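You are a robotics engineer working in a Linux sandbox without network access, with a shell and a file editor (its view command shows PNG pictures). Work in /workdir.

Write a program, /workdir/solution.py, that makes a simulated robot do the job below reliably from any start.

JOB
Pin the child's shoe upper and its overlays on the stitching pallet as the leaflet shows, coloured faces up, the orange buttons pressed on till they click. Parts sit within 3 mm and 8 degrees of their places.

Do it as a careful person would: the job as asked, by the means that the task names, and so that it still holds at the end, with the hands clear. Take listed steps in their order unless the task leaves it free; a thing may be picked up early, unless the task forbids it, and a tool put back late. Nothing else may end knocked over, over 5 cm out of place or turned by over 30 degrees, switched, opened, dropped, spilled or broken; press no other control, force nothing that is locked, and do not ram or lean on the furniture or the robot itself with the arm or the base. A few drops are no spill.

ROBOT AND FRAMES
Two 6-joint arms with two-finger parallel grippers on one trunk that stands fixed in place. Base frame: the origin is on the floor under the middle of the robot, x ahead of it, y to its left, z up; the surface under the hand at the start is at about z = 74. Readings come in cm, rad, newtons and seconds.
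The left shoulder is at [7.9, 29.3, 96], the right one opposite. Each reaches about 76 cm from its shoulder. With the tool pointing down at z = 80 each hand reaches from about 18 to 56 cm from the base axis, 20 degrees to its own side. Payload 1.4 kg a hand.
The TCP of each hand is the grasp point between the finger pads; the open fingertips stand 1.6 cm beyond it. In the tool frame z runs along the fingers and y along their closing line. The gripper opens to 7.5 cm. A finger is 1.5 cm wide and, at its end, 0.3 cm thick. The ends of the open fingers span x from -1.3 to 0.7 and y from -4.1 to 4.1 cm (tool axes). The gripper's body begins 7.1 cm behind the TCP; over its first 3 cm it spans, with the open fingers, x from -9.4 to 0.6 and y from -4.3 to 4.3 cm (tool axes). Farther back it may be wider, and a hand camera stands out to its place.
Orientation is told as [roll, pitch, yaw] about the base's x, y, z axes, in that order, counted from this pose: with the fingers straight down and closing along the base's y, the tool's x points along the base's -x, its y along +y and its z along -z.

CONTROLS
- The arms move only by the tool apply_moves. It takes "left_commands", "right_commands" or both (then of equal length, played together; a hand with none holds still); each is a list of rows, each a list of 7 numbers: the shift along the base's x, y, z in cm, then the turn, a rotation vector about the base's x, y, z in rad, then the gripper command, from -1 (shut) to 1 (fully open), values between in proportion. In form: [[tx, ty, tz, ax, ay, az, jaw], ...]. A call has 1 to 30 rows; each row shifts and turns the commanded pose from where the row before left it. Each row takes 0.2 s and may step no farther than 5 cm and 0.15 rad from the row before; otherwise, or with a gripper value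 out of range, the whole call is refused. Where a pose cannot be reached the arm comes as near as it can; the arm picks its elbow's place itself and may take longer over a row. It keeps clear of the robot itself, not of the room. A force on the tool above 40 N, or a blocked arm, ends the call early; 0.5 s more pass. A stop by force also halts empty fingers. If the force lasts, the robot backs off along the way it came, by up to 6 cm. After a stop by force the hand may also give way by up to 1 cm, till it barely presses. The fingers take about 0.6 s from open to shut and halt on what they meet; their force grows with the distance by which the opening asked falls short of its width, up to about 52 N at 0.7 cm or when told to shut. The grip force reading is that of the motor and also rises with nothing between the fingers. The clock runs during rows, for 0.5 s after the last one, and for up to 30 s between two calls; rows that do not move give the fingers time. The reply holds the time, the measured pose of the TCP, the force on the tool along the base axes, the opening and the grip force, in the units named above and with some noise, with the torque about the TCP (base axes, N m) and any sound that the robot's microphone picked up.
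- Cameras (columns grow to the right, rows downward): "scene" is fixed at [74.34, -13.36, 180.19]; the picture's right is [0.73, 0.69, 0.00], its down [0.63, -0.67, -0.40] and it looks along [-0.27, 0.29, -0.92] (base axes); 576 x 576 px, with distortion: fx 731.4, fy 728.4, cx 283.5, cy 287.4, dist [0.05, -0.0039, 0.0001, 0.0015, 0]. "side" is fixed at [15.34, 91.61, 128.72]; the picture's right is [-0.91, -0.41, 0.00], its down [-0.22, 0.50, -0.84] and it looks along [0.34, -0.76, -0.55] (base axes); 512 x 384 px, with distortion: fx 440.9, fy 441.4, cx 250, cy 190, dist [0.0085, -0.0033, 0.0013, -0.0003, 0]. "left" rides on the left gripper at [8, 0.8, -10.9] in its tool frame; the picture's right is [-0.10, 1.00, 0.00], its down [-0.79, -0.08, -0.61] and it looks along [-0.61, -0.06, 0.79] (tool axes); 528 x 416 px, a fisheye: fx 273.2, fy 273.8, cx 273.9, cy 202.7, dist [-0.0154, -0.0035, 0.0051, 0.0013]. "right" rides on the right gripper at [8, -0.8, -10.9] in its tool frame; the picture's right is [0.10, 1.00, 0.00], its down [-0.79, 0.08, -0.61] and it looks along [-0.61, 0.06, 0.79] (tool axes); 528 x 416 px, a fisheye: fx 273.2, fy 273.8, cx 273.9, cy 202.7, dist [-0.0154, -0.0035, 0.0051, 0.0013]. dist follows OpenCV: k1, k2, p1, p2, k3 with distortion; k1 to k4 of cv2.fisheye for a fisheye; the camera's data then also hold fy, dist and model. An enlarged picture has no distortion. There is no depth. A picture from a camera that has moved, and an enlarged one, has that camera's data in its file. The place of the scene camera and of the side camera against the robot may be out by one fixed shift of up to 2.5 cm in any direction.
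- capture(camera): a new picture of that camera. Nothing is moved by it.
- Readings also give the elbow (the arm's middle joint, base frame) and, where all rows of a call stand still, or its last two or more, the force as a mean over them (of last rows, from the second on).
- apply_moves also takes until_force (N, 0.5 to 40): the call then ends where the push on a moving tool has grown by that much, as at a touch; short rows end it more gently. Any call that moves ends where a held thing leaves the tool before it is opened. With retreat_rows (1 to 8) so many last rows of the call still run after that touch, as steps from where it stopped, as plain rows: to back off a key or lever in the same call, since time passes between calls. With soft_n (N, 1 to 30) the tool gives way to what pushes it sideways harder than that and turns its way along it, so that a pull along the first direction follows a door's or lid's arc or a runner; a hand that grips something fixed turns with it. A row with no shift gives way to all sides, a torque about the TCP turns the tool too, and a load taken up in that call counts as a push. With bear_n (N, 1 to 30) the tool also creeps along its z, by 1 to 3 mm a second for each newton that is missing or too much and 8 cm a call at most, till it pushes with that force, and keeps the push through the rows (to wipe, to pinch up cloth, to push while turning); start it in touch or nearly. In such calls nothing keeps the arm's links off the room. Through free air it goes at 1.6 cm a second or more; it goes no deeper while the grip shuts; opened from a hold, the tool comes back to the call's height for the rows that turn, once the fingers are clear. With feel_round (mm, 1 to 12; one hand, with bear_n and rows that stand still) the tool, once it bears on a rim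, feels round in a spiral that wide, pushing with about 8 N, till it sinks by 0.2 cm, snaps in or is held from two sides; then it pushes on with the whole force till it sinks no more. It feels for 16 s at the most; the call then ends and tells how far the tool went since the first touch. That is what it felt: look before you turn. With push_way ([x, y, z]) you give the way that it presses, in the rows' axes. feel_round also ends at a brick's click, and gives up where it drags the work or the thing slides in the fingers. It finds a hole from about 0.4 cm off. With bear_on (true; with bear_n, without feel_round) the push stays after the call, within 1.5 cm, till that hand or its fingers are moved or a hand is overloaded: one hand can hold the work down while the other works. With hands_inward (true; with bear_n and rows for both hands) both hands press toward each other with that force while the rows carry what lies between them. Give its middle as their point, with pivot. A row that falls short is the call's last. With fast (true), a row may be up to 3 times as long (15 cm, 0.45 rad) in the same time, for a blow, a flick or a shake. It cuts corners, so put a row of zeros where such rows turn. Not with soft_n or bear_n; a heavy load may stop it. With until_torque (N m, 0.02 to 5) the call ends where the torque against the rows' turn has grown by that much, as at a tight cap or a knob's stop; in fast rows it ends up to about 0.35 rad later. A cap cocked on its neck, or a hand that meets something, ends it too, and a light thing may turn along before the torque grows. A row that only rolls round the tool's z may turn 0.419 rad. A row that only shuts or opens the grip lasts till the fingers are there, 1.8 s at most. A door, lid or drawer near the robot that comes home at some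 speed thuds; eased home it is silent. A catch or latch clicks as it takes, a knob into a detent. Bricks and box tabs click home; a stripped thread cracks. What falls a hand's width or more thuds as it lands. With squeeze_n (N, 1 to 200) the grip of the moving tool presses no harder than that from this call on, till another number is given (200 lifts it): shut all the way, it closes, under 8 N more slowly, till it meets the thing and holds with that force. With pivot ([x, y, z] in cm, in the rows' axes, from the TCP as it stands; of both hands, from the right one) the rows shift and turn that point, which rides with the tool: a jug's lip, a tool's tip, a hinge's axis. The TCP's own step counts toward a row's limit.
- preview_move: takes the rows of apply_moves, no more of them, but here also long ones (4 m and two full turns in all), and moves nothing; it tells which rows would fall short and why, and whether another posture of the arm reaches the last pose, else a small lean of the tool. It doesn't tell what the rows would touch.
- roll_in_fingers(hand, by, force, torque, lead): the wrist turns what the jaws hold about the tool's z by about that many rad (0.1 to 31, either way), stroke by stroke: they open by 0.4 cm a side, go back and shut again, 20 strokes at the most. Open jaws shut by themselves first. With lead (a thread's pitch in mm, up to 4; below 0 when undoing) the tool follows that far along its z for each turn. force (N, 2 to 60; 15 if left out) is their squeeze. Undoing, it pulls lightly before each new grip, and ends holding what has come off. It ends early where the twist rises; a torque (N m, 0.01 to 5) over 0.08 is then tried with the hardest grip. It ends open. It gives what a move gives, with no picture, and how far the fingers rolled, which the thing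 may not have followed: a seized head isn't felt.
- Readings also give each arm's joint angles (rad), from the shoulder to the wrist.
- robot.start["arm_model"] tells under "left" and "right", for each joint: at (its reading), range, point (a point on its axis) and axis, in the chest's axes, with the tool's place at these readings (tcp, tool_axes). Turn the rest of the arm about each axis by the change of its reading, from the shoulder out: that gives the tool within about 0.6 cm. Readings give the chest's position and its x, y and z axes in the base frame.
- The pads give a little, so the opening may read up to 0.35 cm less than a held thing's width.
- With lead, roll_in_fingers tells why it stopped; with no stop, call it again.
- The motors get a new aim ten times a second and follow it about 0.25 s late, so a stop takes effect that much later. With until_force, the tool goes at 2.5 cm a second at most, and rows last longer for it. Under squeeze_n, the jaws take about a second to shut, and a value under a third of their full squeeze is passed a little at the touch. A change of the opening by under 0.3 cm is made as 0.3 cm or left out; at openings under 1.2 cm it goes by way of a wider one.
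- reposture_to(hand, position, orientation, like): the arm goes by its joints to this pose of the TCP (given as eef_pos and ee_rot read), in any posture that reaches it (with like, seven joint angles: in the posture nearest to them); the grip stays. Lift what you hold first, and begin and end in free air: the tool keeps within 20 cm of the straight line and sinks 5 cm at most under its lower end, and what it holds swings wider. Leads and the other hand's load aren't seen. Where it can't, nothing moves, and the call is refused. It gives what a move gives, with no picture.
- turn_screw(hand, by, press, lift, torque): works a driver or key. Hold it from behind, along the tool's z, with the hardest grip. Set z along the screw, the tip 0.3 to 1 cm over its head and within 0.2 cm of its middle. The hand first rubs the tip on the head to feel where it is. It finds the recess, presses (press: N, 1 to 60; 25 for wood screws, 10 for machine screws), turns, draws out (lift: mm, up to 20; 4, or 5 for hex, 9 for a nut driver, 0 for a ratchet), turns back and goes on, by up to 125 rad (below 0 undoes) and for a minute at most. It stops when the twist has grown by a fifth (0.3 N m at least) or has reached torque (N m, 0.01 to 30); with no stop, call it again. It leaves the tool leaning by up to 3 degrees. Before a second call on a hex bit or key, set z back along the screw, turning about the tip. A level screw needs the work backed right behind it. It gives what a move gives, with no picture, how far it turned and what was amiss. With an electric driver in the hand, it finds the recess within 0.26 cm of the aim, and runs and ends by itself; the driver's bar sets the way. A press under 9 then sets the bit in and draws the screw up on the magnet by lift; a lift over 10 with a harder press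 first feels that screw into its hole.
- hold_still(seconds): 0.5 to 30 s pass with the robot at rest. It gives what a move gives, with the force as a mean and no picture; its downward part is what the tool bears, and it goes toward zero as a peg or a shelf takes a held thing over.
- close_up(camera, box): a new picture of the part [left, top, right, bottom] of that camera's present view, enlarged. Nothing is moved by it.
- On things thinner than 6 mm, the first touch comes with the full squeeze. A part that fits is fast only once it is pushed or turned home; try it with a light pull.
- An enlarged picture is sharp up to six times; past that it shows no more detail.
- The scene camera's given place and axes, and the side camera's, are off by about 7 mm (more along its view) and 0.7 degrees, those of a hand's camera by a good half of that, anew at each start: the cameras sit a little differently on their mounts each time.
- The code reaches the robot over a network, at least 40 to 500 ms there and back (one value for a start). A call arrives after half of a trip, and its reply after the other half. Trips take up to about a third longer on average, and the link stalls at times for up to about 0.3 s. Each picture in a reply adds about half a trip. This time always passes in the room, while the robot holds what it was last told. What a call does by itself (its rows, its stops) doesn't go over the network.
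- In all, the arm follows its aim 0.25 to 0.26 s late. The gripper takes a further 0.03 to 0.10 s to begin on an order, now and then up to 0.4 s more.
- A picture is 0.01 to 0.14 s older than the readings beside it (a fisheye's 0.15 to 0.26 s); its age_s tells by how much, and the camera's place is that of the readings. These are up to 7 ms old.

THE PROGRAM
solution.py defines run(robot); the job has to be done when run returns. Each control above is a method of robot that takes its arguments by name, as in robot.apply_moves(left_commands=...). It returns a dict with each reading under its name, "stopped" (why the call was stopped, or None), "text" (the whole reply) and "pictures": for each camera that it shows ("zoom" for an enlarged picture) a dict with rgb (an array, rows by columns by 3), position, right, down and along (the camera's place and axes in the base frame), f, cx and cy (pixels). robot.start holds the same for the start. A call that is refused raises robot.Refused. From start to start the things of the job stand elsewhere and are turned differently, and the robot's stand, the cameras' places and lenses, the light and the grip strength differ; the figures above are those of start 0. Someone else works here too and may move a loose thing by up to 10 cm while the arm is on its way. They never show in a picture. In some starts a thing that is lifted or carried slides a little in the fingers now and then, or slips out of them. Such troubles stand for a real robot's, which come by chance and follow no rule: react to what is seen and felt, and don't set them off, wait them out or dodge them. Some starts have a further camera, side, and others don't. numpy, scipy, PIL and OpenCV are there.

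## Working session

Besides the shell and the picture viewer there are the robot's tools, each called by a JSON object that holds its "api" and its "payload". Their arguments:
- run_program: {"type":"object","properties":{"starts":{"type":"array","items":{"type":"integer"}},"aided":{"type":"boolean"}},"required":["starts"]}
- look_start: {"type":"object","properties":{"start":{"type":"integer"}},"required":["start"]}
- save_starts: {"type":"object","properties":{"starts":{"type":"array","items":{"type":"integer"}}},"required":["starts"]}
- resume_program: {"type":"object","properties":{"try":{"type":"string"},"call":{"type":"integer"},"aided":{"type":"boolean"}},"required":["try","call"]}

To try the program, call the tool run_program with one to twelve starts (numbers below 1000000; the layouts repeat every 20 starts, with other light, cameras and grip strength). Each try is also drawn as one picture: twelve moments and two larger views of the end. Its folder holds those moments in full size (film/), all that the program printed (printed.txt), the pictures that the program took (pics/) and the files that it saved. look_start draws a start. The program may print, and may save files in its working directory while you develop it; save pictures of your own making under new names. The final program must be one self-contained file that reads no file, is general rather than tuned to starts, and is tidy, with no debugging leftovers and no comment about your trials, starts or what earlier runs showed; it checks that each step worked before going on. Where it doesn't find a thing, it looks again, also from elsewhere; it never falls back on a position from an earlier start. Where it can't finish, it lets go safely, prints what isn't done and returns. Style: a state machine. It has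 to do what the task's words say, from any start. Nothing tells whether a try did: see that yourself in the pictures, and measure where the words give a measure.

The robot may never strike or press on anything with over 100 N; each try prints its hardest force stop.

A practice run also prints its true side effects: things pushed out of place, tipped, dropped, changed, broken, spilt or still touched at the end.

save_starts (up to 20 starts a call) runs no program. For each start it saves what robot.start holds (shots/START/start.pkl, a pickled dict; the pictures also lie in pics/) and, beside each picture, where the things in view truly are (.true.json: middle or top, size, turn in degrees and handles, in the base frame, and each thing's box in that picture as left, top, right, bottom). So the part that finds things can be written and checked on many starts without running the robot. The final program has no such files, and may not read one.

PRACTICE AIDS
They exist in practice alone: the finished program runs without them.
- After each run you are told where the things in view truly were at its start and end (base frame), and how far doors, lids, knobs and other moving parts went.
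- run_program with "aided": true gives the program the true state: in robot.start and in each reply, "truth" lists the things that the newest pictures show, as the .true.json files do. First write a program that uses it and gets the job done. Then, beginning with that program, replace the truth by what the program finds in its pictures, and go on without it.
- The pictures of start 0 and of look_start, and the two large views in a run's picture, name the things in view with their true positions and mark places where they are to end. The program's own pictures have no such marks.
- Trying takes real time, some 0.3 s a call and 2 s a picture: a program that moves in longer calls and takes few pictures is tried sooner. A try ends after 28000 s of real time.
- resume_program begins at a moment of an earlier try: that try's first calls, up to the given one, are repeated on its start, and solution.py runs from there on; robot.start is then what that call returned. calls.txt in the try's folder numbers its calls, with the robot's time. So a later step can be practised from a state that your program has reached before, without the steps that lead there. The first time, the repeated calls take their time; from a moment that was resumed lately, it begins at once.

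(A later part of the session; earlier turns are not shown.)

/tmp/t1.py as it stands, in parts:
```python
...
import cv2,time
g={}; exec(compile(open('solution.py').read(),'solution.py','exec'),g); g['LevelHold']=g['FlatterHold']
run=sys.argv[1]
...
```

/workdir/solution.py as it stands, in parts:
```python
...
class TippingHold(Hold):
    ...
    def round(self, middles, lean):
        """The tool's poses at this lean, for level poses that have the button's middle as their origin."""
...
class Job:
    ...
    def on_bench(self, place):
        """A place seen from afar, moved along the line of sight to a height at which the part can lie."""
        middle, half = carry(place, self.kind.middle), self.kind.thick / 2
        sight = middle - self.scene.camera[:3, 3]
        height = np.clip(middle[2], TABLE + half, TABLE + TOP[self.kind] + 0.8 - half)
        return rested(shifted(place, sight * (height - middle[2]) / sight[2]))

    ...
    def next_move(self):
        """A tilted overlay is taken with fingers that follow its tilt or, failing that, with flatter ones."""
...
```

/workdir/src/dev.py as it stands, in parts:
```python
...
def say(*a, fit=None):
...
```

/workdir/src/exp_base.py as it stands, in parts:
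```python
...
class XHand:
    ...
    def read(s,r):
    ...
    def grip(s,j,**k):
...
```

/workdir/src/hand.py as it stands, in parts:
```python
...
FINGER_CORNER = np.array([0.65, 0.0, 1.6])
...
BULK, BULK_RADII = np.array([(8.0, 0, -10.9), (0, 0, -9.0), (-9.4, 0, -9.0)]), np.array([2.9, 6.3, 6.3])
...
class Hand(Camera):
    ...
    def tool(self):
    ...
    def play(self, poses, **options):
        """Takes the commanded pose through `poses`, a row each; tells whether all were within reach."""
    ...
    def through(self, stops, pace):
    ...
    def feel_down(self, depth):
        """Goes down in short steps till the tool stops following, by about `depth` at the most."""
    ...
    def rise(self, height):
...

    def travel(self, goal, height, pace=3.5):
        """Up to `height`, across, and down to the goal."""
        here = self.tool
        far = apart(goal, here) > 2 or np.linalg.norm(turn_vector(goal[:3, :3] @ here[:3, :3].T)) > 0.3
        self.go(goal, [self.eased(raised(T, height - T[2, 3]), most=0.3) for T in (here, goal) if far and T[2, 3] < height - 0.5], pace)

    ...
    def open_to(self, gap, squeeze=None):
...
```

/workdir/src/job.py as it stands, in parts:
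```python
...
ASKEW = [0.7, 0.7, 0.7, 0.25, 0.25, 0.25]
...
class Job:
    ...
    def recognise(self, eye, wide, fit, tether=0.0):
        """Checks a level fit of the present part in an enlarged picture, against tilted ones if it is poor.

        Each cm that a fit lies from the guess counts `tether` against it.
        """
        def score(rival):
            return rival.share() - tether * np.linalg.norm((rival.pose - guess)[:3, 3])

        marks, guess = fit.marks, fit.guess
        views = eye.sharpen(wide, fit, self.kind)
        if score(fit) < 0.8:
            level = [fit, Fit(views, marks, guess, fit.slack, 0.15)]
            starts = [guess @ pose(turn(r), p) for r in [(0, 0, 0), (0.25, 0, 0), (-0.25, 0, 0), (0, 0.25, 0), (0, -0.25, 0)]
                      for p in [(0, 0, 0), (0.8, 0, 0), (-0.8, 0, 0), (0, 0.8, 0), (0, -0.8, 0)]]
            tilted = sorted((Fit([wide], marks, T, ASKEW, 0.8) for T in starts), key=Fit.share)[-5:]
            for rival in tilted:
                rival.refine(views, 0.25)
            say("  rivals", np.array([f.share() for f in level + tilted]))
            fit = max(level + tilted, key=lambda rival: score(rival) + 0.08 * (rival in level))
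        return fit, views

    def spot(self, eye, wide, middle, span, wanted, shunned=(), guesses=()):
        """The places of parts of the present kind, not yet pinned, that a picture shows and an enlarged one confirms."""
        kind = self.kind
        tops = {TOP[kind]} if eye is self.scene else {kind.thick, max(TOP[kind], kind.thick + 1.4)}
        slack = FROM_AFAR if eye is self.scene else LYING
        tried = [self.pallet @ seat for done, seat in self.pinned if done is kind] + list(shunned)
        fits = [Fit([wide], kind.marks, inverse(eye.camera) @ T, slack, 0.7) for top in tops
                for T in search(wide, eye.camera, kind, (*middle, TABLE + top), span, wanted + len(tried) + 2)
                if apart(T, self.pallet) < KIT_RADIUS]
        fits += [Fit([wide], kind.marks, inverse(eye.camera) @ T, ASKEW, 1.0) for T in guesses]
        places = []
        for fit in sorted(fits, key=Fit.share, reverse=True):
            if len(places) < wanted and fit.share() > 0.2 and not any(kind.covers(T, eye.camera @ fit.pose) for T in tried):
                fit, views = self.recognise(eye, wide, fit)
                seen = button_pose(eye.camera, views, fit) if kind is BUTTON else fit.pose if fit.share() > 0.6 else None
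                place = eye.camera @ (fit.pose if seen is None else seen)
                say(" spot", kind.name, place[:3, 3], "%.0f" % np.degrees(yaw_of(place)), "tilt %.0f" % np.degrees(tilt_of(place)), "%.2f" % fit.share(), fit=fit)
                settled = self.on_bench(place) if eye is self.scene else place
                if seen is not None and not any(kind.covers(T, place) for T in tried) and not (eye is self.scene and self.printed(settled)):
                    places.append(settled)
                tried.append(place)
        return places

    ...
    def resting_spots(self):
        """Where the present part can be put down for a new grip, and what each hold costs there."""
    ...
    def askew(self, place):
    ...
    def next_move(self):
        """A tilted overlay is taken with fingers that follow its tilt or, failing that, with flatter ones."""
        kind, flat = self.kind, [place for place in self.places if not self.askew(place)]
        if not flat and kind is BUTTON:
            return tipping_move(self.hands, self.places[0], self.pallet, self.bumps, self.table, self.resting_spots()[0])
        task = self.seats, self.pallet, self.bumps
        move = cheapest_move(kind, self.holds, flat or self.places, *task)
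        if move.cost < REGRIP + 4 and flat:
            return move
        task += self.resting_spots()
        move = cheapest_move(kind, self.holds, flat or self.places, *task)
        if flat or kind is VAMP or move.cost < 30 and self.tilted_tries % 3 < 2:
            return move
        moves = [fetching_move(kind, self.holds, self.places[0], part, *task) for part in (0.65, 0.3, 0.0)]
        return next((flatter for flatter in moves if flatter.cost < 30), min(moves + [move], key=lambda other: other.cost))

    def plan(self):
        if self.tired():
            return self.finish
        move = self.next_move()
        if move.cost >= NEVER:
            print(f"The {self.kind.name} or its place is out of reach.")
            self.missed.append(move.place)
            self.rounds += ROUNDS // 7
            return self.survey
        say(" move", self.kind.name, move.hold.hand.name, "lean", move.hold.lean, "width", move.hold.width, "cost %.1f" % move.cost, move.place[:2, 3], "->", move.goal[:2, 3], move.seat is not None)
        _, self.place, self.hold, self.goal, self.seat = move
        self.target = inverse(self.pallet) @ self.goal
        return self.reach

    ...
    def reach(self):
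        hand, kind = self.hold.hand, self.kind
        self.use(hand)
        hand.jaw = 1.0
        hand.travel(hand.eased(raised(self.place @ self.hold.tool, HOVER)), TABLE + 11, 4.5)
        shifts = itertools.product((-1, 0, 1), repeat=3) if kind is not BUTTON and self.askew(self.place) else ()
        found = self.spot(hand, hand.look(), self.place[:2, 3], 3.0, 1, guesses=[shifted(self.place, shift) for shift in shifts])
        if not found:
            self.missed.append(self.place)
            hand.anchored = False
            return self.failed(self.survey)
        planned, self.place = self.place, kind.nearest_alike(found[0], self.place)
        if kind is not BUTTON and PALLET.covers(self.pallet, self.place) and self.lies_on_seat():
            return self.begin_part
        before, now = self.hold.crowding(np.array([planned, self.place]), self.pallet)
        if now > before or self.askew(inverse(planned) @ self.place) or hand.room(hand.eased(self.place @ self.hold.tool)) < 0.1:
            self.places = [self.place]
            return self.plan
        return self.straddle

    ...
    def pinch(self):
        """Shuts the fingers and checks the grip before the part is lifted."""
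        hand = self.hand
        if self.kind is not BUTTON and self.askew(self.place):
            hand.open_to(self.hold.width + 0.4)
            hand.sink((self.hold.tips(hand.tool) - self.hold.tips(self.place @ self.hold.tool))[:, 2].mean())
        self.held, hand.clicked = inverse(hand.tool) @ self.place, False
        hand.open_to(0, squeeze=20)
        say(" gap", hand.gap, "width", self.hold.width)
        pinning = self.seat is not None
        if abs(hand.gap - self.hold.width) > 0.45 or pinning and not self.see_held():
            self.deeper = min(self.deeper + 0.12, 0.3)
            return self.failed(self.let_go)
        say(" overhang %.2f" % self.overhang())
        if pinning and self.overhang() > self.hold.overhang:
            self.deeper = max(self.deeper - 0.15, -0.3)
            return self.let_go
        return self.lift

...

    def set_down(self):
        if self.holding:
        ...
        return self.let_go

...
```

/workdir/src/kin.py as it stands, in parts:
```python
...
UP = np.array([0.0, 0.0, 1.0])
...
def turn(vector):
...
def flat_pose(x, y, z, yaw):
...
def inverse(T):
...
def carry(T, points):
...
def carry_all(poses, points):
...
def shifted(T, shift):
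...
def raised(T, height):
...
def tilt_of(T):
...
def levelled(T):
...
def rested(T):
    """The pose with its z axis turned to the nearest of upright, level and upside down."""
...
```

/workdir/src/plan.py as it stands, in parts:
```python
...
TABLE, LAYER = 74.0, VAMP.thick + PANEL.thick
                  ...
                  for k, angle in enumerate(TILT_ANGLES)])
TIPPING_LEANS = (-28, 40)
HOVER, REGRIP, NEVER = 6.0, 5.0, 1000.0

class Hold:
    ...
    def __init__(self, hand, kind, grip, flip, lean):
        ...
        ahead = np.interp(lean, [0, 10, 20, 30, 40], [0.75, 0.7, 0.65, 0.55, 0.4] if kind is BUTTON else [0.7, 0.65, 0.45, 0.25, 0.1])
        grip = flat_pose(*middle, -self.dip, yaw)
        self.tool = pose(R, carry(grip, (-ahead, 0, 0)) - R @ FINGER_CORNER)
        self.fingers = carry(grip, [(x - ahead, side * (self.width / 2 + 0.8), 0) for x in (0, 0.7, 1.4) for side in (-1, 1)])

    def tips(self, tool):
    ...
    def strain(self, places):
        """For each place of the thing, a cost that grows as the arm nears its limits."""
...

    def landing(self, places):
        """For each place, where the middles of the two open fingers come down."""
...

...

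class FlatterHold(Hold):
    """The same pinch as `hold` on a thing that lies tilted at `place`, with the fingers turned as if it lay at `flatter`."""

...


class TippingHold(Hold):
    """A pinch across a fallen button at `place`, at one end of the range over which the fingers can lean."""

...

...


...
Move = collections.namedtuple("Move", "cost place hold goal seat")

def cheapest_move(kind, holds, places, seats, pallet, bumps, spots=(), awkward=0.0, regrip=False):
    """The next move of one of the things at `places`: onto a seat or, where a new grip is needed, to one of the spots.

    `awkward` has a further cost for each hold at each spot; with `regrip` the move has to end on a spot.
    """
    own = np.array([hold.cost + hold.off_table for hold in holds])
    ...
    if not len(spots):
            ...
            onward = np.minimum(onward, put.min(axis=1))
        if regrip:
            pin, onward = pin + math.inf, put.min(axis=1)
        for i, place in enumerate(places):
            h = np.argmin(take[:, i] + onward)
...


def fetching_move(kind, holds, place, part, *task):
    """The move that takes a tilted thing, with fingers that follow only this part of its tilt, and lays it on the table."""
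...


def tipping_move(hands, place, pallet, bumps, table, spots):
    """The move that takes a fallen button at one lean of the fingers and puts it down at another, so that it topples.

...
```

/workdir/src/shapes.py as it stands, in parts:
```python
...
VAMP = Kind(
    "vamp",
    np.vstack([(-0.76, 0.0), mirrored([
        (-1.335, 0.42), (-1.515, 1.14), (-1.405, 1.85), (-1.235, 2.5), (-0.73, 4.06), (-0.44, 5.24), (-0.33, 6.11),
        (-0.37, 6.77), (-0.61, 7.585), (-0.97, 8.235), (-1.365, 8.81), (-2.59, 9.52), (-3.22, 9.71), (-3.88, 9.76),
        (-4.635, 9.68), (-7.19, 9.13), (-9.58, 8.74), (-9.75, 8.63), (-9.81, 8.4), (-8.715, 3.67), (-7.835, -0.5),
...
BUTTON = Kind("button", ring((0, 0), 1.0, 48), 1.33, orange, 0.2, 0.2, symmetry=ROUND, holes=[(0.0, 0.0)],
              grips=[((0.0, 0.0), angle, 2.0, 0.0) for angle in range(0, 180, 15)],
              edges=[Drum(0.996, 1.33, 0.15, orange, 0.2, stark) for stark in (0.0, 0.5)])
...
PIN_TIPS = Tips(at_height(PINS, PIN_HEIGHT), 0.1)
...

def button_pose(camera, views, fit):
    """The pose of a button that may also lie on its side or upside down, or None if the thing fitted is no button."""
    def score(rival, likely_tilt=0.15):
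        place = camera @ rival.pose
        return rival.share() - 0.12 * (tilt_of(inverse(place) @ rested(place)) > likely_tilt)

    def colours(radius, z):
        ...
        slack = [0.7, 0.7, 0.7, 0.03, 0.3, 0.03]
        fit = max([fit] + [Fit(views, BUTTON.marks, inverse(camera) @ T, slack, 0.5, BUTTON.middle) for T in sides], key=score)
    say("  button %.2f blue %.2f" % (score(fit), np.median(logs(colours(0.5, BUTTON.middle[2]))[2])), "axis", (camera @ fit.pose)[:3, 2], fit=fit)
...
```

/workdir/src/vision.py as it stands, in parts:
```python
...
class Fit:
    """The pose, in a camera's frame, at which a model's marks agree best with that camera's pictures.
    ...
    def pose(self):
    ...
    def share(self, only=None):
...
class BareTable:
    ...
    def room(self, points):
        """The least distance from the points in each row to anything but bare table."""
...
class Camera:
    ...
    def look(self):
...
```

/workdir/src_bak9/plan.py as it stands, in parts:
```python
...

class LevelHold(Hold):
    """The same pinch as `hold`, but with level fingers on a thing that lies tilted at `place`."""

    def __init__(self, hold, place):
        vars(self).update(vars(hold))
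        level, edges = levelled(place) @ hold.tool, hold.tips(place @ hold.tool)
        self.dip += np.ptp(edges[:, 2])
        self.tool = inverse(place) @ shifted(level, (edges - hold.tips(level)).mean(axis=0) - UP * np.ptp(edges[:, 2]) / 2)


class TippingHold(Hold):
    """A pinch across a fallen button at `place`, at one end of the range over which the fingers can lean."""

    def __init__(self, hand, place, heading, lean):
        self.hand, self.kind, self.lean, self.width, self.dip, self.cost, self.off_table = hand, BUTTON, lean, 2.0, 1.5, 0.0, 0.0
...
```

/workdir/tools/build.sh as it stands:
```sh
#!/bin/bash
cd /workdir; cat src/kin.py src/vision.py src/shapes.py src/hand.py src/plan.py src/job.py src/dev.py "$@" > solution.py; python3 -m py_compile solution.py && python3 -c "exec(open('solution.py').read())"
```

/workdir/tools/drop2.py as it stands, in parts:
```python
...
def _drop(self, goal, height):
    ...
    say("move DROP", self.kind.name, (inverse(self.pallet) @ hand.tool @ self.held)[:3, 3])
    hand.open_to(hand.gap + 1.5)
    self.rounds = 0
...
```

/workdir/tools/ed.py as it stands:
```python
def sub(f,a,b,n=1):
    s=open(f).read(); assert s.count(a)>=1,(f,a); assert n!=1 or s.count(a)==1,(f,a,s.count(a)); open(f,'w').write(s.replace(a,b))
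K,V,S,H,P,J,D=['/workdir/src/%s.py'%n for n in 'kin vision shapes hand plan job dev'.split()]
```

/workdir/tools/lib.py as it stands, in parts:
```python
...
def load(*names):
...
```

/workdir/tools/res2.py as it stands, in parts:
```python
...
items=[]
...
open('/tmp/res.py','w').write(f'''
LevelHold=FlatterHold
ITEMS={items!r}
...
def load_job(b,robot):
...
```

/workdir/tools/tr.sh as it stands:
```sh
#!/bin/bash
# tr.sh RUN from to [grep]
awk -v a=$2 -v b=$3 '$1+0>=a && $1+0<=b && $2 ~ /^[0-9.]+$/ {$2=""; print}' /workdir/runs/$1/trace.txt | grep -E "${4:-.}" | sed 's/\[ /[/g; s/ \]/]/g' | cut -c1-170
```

```bash
cd /workdir; cat > /tmp/e5.py <<'EOF'
from ed import *
import re
s=open(P).read()
a=s.index('class FlatterHold'); b=s.index('class TippingHold')
s=s[:a]+'''class LevelHold(Hold):
    """The same pinch as `hold`, but with level fingers on a thing that lies tilted at `place`."""

    def __init__(self, hold, place):
        vars(self).update(vars(hold))
        level = levelled(place) @ hold.tool
        edges = hold.tips(raised(hold.tool, hold.dip))
        heights = carry(place, edges)[:, 2]
        self.dip += np.ptp(heights)
        shift = (carry(place, edges) - carry(levelled(place), edges)).mean(axis=0) - UP * np.ptp(heights) / 2
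        self.tool = inverse(place) @ shifted(level, shift)


'''+s[b:]
a=s.index('def fetching_move'); b=s.index('def tipping_move')
s=s[:a]+'''def fetching_move(kind, holds, place, seats, pallet, *task):
    """The move that takes a tilted thing with level fingers and lays it flat on the table."""
    barred = np.array([[NEVER * hold.encloses_pin(place, pallet)] for hold in holds])
    move = cheapest_move(kind, holds, [levelled(place)], seats, pallet, *task, barred=barred)
    hold = LevelHold(move.hold, place)
    goal = move.goal @ move.hold.tool @ inverse(hold.tool)
    return Move(move.cost, place, hold, raised(goal, TABLE - carry(goal, kind.rims[1])[:, 2].min()), None)


'''+s[b:]
open(P,'w').write(s)
sub(P,'awkward=0.0, regrip=False):','awkward=0.0, barred=None):')
sub(P,'''    `awkward` has a further cost for each hold at each spot; with `regrip` the move has to end on a spot.
''','''    `awkward` has a further cost for each hold at each spot. With `barred`, a further cost for taking the thing
    by each hold, the move has to end on a spot.
''')
sub(P,'''        if regrip:
            pin, onward = pin + math.inf, put.min(axis=1)
''','''        if barred is not None:
            pin, onward = pin + math.inf, put.min(axis=1) + barred
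''')
sub(P,'np.array([[NEVER * hold.encloses_pin(place, pallet)] for hold in holds])','np.array([NEVER * hold.encloses_pin(place, pallet) for hold in holds])')
sub(P,'''        grip = flat_pose(*middle, -self.dip, yaw)
        self.tool = pose(R, carry(grip, (-ahead, 0, 0)) - R @ FINGER_CORNER)
        self.fingers = carry(grip, [''','''        self.grip = flat_pose(*middle, -self.dip, yaw)
        self.tool = self.flat_tool = pose(R, carry(self.grip, (-ahead, 0, 0)) - R @ FINGER_CORNER)
        self.fingers = carry(self.grip, [''')
sub(P,'''    def landing(self, places):''','''    def encloses_pin(self, place, pallet):
        """Whether the fingers would meet a pin if they shut all the way at this place."""
        pins = carry(inverse(levelled(place) @ self.grip) @ pallet, PIN_TIPS.points)
        return np.any(np.all(np.abs(pins[:, :2]) < (1.3, self.width / 2 + 1.2), axis=1))

    def aslant(self, side, table, spots):
        """The best tool pose from which the thing, held on edge with its face to this side, falls on its back on a spot."""
        roll = pose(turn([side * ASLANT, 0, 0]), (0, side * self.width / 2, 0.3))
        tools = spots @ self.grip @ roll @ inverse(self.grip) @ self.flat_tool
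        costs = self.strain(tools @ inverse(self.tool)) + self.strain(spots @ self.flat_tool @ inverse(self.tool)).clip(0, 8)
        costs += 6 / np.clip(table.room(carry_all(spots, self.kind.rims[0])), 0.1, 3) + 3.0 * (table.room(carry_all(tools, BULK[1:2])) < 1)
        return tools[np.argmin(costs)] if np.min(costs, initial=NEVER) < NEVER else None

    def landing(self, places):''')
sub(P,'TIPPING_LEANS = (-28, 40)\n','TIPPING_LEANS, ASLANT = (-28, 40), 0.6\n')
sub(D,'FlatterHold','LevelHold')
sub(H,'''    def travel(self, goal''','''    def withdraw(self, distance):
        self.play(self.through([self.read @ pose(p=(0, 0, -distance))], 0.8))

    def travel(self, goal''')
s=open(J).read()
a=s.index('''        """A tilted overlay is taken with'''); b=s.index('    def plan(self):')
s=s[:a]+'''        """A tilted overlay is taken with fingers that follow its tilt or, if it is steep or that has failed, with level ones."""
        kind, flat = self.kind, [place for place in self.places if not self.askew(place)]
        if not flat and kind is BUTTON:
            return tipping_move(self.hands, self.places[0], self.pallet, self.bumps, self.table, self.resting_spots()[0])
        task = self.seats, self.pallet, self.bumps
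        move = cheapest_move(kind, self.holds, flat or self.places, *task)
        if move.cost >= REGRIP + 4:
            move = cheapest_move(kind, self.holds, flat or self.places, *task, *self.resting_spots())
        steep = abs((move.place @ move.hold.tool)[2, 1]) > 0.47
        if not flat and kind is not VAMP and (move.cost >= 30 or self.tilted_tries % 3 in ((0, 1) if steep else (2,))):
            level = fetching_move(kind, self.holds, self.places[0], *task, *self.resting_spots())
            return level if level.cost < NEVER else move
        return move

'''+s[b:]
open(J,'w').write(s)
sub(J,'''        if self.kind is not BUTTON and self.askew(self.place):
            hand.open_to(self.hold.width + 0.4)''','''        tilted = self.kind not in (VAMP, BUTTON) and self.askew(self.place)
        if tilted:
            hand.open_to(self.hold.width + 0.4)''')
sub(J,'''        pinning = self.seat is not None
''','''        if tilted and hand.gap < self.hold.width - 0.45 and not self.hold.encloses_pin(self.place, self.pallet):
            return self.lay_over
        pinning = self.seat is not None
''')
sub(J,'''    def set_down(self):''','''    def lay_over(self):
        """A tilted part that the fingers have turned on edge is let go aslant, so that it falls with its face up."""
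        hand = self.hand
        goal = self.hold.aslant(np.sign(self.place[:2, 2] @ hand.tool[:2, 1]), self.table, self.resting_spots()[0])
        if goal is not None:
            hand.rise(3.0)
            hand.travel(raised(goal, 2.0), goal[2, 3] + 7.0, 2.5)
            hand.feel_down(2.8)
            say(" over", (hand.tool - goal)[:3, 3], hand.force, hand.gap)
            self.held = None
            hand.open_to(hand.gap + 1.2)
            hand.withdraw(3.0)
        return self.let_go

    def set_down(self):''')
# button prior
sub(S,'''def button_pose(camera, views, fit):
    """The pose of a button that may also lie on its side or upside down, or None if the thing fitted is no button."""
    def score(rival, likely_tilt=0.15):
        place = camera @ rival.pose
        return rival.share() - 0.12 * (tilt_of(inverse(place) @ rested(place)) > likely_tilt)
''','''def button_pose(camera, views, fit, expected):
    """The pose of a button that may also lie on its side or upside down, or None if the thing fitted is no button.

    Seen aslant, a standing button and a fallen one have much the same outline, so the `expected` places have a say.
    """
    def score(rival, likely_tilt=0.15):
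        place = camera @ rival.pose
        return rival.share() - 0.12 * (tilt_of(inverse(place) @ rested(place)) > likely_tilt)

    def likelihood(rival):
        return score(rival) + 0.12 * any(abs((camera @ rival.pose)[:3, 2] @ place[:3, 2]) > 0.9 for place in expected)
''')
sub(S,'''    if score(fit) < 0.8:''','''    if likelihood(fit) < 0.8 + 0.06 * len(expected):''')
sub(S,'for T in sides], key=score)','for T in sides], key=likelihood)')
sub(J,'shunned=(), guesses=()):','shunned=(), expected=()):')
sub(J,'''        fits += [Fit([wide], kind.marks, inverse(eye.camera) @ T, ASKEW, 1.0) for T in guesses]
''','''        fits += [Fit([wide], kind.marks, inverse(eye.camera) @ shifted(T, shift), ASKEW, 1.0)
                 for T in expected if kind is not BUTTON and self.askew(T) for shift in itertools.product((-1, 0, 1), repeat=3)]
''')
sub(J,'button_pose(eye.camera, views, fit) if','button_pose(eye.camera, views, fit, expected) if')
sub(J,'''        shifts = itertools.product((-1, 0, 1), repeat=3) if kind is not BUTTON and self.askew(self.place) else ()
        found = self.spot(hand, hand.look(), self.place[:2, 3], 3.0, 1, guesses=[shifted(self.place, shift) for shift in shifts])
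''','''        found = self.spot(hand, hand.look(), self.place[:2, 3], 3.0, 1, expected=[self.place])
''')
EOF
PYTHONPATH=$PYTHONPATH:tools python3 /tmp/e5.py; sed -i 's/^LevelHold=FlatterHold/FlatterHold=LevelHold/' tools/res2.py; sed -i 's/^    hand.open_to(hand.gap + 1.5)/&; hand.gap = 0.0/' tools/drop2.py; tools/build.sh
sed -i "s/g\['LevelHold'\]=g\['FlatterHold'\]/g['FlatterHold']=g['LevelHold']/; s/guesses=.*/expected=[job.place])/" /tmp/t1.py; PYTHONPATH=$PYTHONPATH:tools python3 /tmp/t1.py 028_start276 623 627 632;  PYTHONPATH=$PYTHONPATH:tools python3 /tmp/t1.py 028_start266 582 652; tools/tr.sh 028_start274 306 315; tools/tr.sh 028_start265 240 250; tools/tr.sh 028_start274 477 510 "gap|at grip|part"
```

```text
  button 0.77 blue -0.78 axis [ 0.02 -0.2   0.98]
 spot button [54.85  8.34 76.99] 15 tilt 11 0.89
623 1 0.626541526
  button 0.67 blue -0.81 axis [ 0.71 -0.69  0.14]
 spot button [54.85  8.27 76.96] 15 tilt 12 0.90
  rivals [0.22 0.2  0.22 0.55 0.52 0.43 0.42]
  button 0.43 blue -0.03 axis [ 0.03 -0.83  0.56]
 spot button [51.75  9.41 76.93] 0 tilt 56 0.55
  rivals [0.26 0.23 0.37 0.37 0.34 0.47 0.5 ]
  button 0.39 blue -0.04 axis [-1.   -0.06 -0.01]
 spot button [56.41  9.5  76.68] 13 tilt 54 0.50
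  rivals [0.19 0.17 0.34 0.38 0.33 0.33 0.48]
  button 0.39 blue -0.04 axis [-1.   -0.03  0.02]
 spot button [56.54  9.41 76.51] 13 tilt 54 0.48
627 0 13.606802698
  button 0.76 blue -0.84 axis [ 0.02 -0.21  0.98]
 spot button [54.85  8.39 77.05] 15 tilt 12 0.88
632 1 0.6591623539999993
  rivals [0.7 0.7 0.7 0.7 0.7 0.7 0.7]
  button 0.70 blue -0.89 axis [0.   0.01 1.  ]
 spot button [56.58  5.51 76.57] 15 tilt 0 0.70
582 1 3.697069002
  button 0.81 blue -0.85 axis [0.03 0.03 1.  ]
 spot button [55.87  5.   76.45] 15 tilt 2 0.81
652 1 2.4623112629999993
306  SHORT []
306  STOPPED stopped in row 6 (left hand): the held thing left the tool; the commanded pose is now the measured one
306  let_go
309  survey
313  scene pallet [49.76 14.03 74.17] 0.93
314  rivals [0.4 0.45 0.99 0.99 0.99 0.99 0.99]
314  spot eyestay [53.28 10.6 76.31] 4 tilt 53 0.99
314  away 9.0 True
314  plan
314  move eyestay right lean 10 width 1.8 cost 24.8 [53.28 10.6] -> [29.09 -2.48] False
314  reach
243  part [44.16 26.81 75.69] tilt [0.6 0.] moved [0.07 0.01 0.03] [(205, 220), (43, 60)]
243  pallet [40.8 23.91 74.99] [(63, 64), (16, 18), (87, 104)] doubt 0.014 True
243  seat [-0.06 0.04 0.03] 0.07 0.06
243  PINNED eyestay
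243  begin_part
243  survey
248  scene pallet [40.78 23.96 73.09] 0.94
249  rivals [0.52 0.49 0.97 0.97 0.97 0.97 0.97]
249  spot eyestay [44.96 17.2 76.99] 152 tilt 40 0.97
249  away 6.8 True
249  plan
249  move eyestay left lean 10 width 1.8 cost 4.6 [44.92 17.55] -> [44.15 21.18] True
249  reach
477  part [53.35 10.53 76.26] tilt [3.9 -43.1] moved [0.01 -0. 0.] [(163, 175), (87, 87)]
484  part [53.5 10.81 76.08] tilt [3.1 -43.] moved [0.02 0.01 -0.01] [(215, 220), (60, 60)]
489  part [53.33 10.67 76.22] tilt [3.1 -42.4] moved [-0.05 0.06 -0.] [(185, 205), (118, 120)]
494  at grip [0.08 0.05 0.53] [-2.5, -3.1, 3.7]
501  part [53.28 10.7 76.21] tilt [3.1 -42.3] moved [-0.05 0.03 -0.] [(171, 187), (118, 120)]
505  at grip [0.06 -0.01 0.51] [-3.0, -2.8, 4.5]
509  gap 0.21 width 1.8
```

```bash
cd /workdir; cat > /tmp/e6.py <<'EOF'
from ed import *
sub(S,'likelihood(fit) < 0.8 + 0.06 * len(expected):','likelihood(fit) < 0.8:')
sub(J,'''        if tilted and hand.gap < self.hold.width - 0.45 and not self.hold.encloses_pin(self.place, self.pallet):
''','''        on_edge = hand.gap < self.hold.width - 0.45 or abs(self.held[1, 2]) > 0.45
        if tilted and on_edge and not self.hold.encloses_pin(self.place, self.pallet):
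''')
EOF
PYTHONPATH=$PYTHONPATH:tools python3 /tmp/e6.py; python3 tools/res2.py 130 PINNED 028_start274:309 028_start265:243 023_start313:146; sed -i 's/^DEV\["until"\]=.*/DEV["until"]=lambda l: "PINNED" in l or l.endswith(" scan")/' solution.py
cat > /tmp/t2.py <<'EOF'
from lib import *
import time
g={}; exec(compile(open('solution.py').read(),'solution.py','exec'),g); globals().update({k:v for k,v in g.items() if k not in ('run','load')})
class R: start={}
for run,n in (('028_start274',314),('028_start274',321),('028_start265',249),('028_start265',255),('026_start313',157)):
    states=pickle.load(open(f'runs/{run}/states.pkl','rb'))
    j=load_job([s for s in states if s[0]==n and s[1]=='plan'][0][2],R); t=time.process_time()
    m=j.next_move(); j.place,j.hold=m.place,m.hold; tool=m.place@m.hold.tool
    goal=m.hold.aslant(np.sign(m.place[:2,2]@tool[:2,1]),j.table,j.resting_spots()[0])
    print(run,n,type(m.hold).__name__,m.hold.hand.name,m.hold.lean,m.hold.grip[:2,3],'%.1f'%m.cost,m.hold.tips(tool).round(2).tolist(),m.place[:3,3],m.hold.encloses_pin(m.place,j.pallet),None if goal is None else (goal[:3,3],goal[:3,2],goal[:3,1]),'%.1fs'%(time.process_time()-t))
EOF
PYTHONPATH=$PYTHONPATH:tools python3 /tmp/t2.py
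```

```text
028_start274 309 survey hold_still
028_start265 243 survey close_up
023_start313 146 survey hold_still
028_start274 314 LevelHold left 20 [-1.5  0. ] 11.4 [[51.39, 9.57, 75.01], [51.28, 11.37, 75.01]] [53.28 10.6  76.31] False (array([28.58, -0.66, 75.6 ]), array([-0.42, -0.47, -0.78]), array([ 0.8 ,  0.21, -0.56])) 5.5s
028_start274 321 LevelHold left 20 [-1.5  0. ] 11.4 [[51.5, 9.61, 75.14], [51.37, 11.4, 75.14]] [53.38 10.65 76.25] False (array([28.58, -0.66, 75.6 ]), array([-0.42, -0.47, -0.78]), array([ 0.8 ,  0.21, -0.56])) 5.2s
028_start265 249 Hold left 10 [1.5 0. ] 4.6 [[42.6, 17.76, 76.22], [43.44, 19.35, 76.22]] [44.92 17.55 76.62] False (array([30.45,  4.29, 75.57]), array([ 0.56, -0.17, -0.81]), array([ 0.83, -0.  ,  0.56])) 1.3s
028_start265 255 LevelHold left 10 [1.5 0. ] 10.5 [[42.53, 18.33, 75.19], [43.36, 19.93, 75.19]] [44.85 18.14 76.18] False (array([26.77,  3.3 , 75.57]), array([-0.27, -0.52, -0.81]), array([ 0.58,  0.58, -0.56])) 4.8s
026_start313 157 Hold right 0 [3.8 0.8] 4.0 [[59.87, -23.77, 74.62], [62.41, -22.4, 75.89]] [ 60.32 -19.97  75.39] False (array([ 38.05, -18.48,  75.5 ]), array([ 0.52,  0.22, -0.83]), array([-0.76, -0.32, -0.56])) 3.0s
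```

```bash
cd /workdir; cat > /tmp/e7.py <<'EOF'
from ed import *
sub(J,'''        fits += [Fit([wide], kind.marks, inverse(eye.camera) @ shifted(T, shift), ASKEW, 1.0)
                 for T in expected if kind is not BUTTON and self.askew(T) for shift in itertools.product((-1, 0, 1), repeat=3)]
''','''        if kind is not BUTTON and not any(fit.share() > 0.7 for fit in fits):
            fits += [Fit([wide], kind.marks, inverse(eye.camera) @ shifted(T, shift), ASKEW, 1.0)
                     for T in expected for shift in itertools.product((-1, 0, 1), repeat=3)]
''')
sub(J,'''        """A place seen from afar, moved along the line of sight to a height at which the part can lie."""''',
'''        """A place seen from afar, moved along the line of sight to a height at which the part can lie; a slight tilt is left out."""''')
sub(J,'''        return rested(shifted(place, sight * (height - middle[2]) / sight[2]))''','''        place = shifted(place, sight * (height - middle[2]) / sight[2])
        return rested(place) if self.kind is BUTTON or tilt_of(place) < 0.3 else place''')
EOF
PYTHONPATH=$PYTHONPATH:tools python3 /tmp/e7.py; python3 tools/res2.py 130 PINNED 028_start274:309 028_start265:243 023_start313:146; sed -i 's/^DEV\["until"\]=.*/DEV["until"]=lambda l: "PINNED" in l or l.endswith(" scan")/' solution.py; PYTHONPATH=$PYTHONPATH:tools python3 /tmp/t1.py 023_start307 1052 1256
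```

```text
028_start274 309 survey hold_still
028_start265 243 survey close_up
023_start313 146 survey hold_still
 spot side panel [ 56.13 -26.91  75.51] 172 tilt 21 0.94
1052 1 2.7004539609999996
 spot side panel [ 56.41 -16.98  75.55] -12 tilt 21 0.90
1256 1 2.7091826030000004
```

{"api": "resume_program", "payload": {"try": "028_start274", "call": 309}}

```text
start 274: the program ran to its end; ended at 748 s after 126 calls; force stops 0; side effects: none; picture: runs/029_start274/film.png
truly, at the start (base frame, cm): stitching pallet middle [48.3, 11.6, 75.2], turned -91.0 degrees; mesh vamp middle [47.9, 38.3, 75.9], turned -63.0 degrees; toe cap middle [53.6, -11.4, 75.7], turned -91.0 degrees; eyestay middle [40.4, -11.3, 75.7], turned -1.0 degrees; side panel middle [46.1, -7.0, 75.7], turned 89.0 degrees; eyestay middle [35.4, -11.2, 75.7], turned -1.0 degrees; side panel middle [46.0, -15.8, 75.7], turned -91.0 degrees; clamp button middle [32.5, 11.8, 74.6], turned 67.0 degrees; clamp button middle [26.0, 5.0, 74.6], turned 34.0 degrees; clamp button middle [26.7, 30.0, 74.6], turned 4.0 degrees; last heel middle [35.5, -29.0, 77.0], turned -98.0 degrees; overlay board middle [44.9, -11.3, 74.8], turned -91.0 degrees; instep block middle [49.3, -29.1, 75.3], turned -84.0 degrees; last thimble middle [33.0, -46.2, 77.3], turned -90.0 degrees; vamp rest middle [47.5, 38.1, 74.8], turned -63.0 degrees; parts block middle [33.0, -49.0, 76.1], turned -90.0 degrees
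truly, at the end (base frame, cm): stitching pallet middle [48.3, 11.6, 75.2], turned -91.0 degrees; mesh vamp middle [48.8, 11.6, 75.2], turned -91.0 degrees; toe cap middle [42.6, 11.7, 75.5], turned -91.0 degrees; eyestay middle [51.6, 8.8, 75.5], turned 93.0 degrees; side panel middle [46.1, -7.0, 75.7], turned 89.0 degrees; eyestay middle [51.7, 14.4, 75.5], turned 85.0 degrees; side panel middle [46.0, -15.8, 75.7], turned -91.0 degrees; clamp button middle [32.5, 11.8, 74.6], turned 67.0 degrees; clamp button middle [26.0, 5.0, 74.6], turned 34.0 degrees; clamp button middle [26.7, 30.0, 74.6], turned 4.0 degrees; leaflet middle [72.3, 13.1, 87.3], turned -91.0 degrees; overlay board middle [44.8, -11.3, 74.8], turned -91.0 degrees; vamp rest middle [47.5, 38.1, 74.8], turned -63.0 degrees; thumb screw middle [33.0, -51.8, 77.3], turned -90.0 degrees; parts block middle [33.0, -49.0, 76.1], turned -90.0 degrees; last thimble middle [33.0, -46.2, 77.3], turned -90.0 degrees
```

```bash
cd /workdir; python3 tools/sum.py 029_start274 | cut -c1-140; tools/tr.sh 029_start274 146 600 "spot|move |at grip|gap|overh|over|part|Trace|Error" | head -30
```

```text
== 029_start274
314 eyestay left20 w 1.8 c 11.4 [53.2 10.6 ] -> [29. -2.5] REST ST. PI LET
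361 eyestay left20 w 1.8 c 2.1 [29.2 -2.1] -> [53.0 11.1]  ST. PI LI AL... LO.. RE ok
314  spot eyestay [53.29 10.6 76.27] 4 tilt 53 0.99
314  move eyestay left lean 20 width 1.8 cost 11.4 [53.29 10.6] -> [29. -2.5] False
318  spot eyestay [53.41 10.73 76.12] 4 tilt 53 0.97
320  part [53.41 10.72 76.15] tilt [3.1 -45.8] moved [0. -0.01 0.02] [(216, 220), (60, 60)]
326  part [53.42 10.68 76.2] tilt [3.1 -45.8] moved [0.02 -0.01 -0.03] [(217, 220), (116, 120)]
328  at grip [-0.02 0.1 0.25] [-1.9, 1.3, 0.2]
332  gap 0.21 width 1.8
332  lay_over
351  over [0.08 -0.21 -0.26] [-1.3, 1.8, 2.8] 0.21
361  spot eyestay [29.27 -2.19 74.64] 109 tilt 0 0.98
361  move eyestay left lean 20 width 1.8 cost 2.1 [29.27 -2.19] -> [53.03 11.15] True
365  spot eyestay [28.97 -2.5 74.58] 109 tilt 1 0.99
370  part [28.93 -2.48 74.56] tilt [0.2 1.2] moved [-0.04 0.02 -0.02] [(220, 220), (60, 60)]
373  at grip [0.12 0.14 0.11] [-0.4, 1.1, 1.8]
374  gap 1.71 width 1.8
376  part [29.19 -2.4 74.52] tilt [0.2 1.2] moved [0.11 0.05 -0.01] [(114, 114), (60, 60)]
376  overhang 0.02
384  part [28.82 -2.15 76.78] tilt [0.3 1.3] moved [0. -0. -0.] [(114, 114), (60, 60)]
388  part [52.96 11.04 79.1] tilt [0. 0.1] moved [-0.02 0. 0.02] [(112, 114), (60, 60)]
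392  part [52.95 11.14 77.18] tilt [0.1 -0.1] moved [-0. -0. 0.] [(113, 114), (60, 60)]
421  part [52.99 11.19 76.93] tilt [-0.1 0.] moved [0. 0. 0.] [(111, 114), (60, 60)]
429  part [53.02 11.17 76.08] tilt [0.3 -0.2] moved [-0. 0. 0.] [(109, 115), (60, 60)]
435  part [53.03 11.18 75.74] tilt [0.2 -0.4] moved [-0.01 0.01 0.08] [(209, 220), (58, 60)]
```

```bash
cd /workdir; cat tools/final.sh; wc -l src/*.py; ls runs | tail -5
```

```text
#!/bin/bash
cd /workdir; cat src/kin.py src/vision.py src/shapes.py src/hand.py src/plan.py src/job.py | grep -v '^ *say(' > solution.py
python3 -m py_compile solution.py && python3 -c "exec(open('solution.py').read())"; grep -n "say\|DEV" solution.py; wc -l solution.py
    68 src/dev.py
    37 src/exp_base.py
   227 src/hand.py
   600 src/job.py
   162 src/kin.py
   201 src/plan.py
   152 src/shapes.py
    33 src/shapes_old.py
   498 src/vision.py
   336 src/vision_old.py
  2314 total
028_start274
028_start276
028_start277
028_start278
029_start274
```

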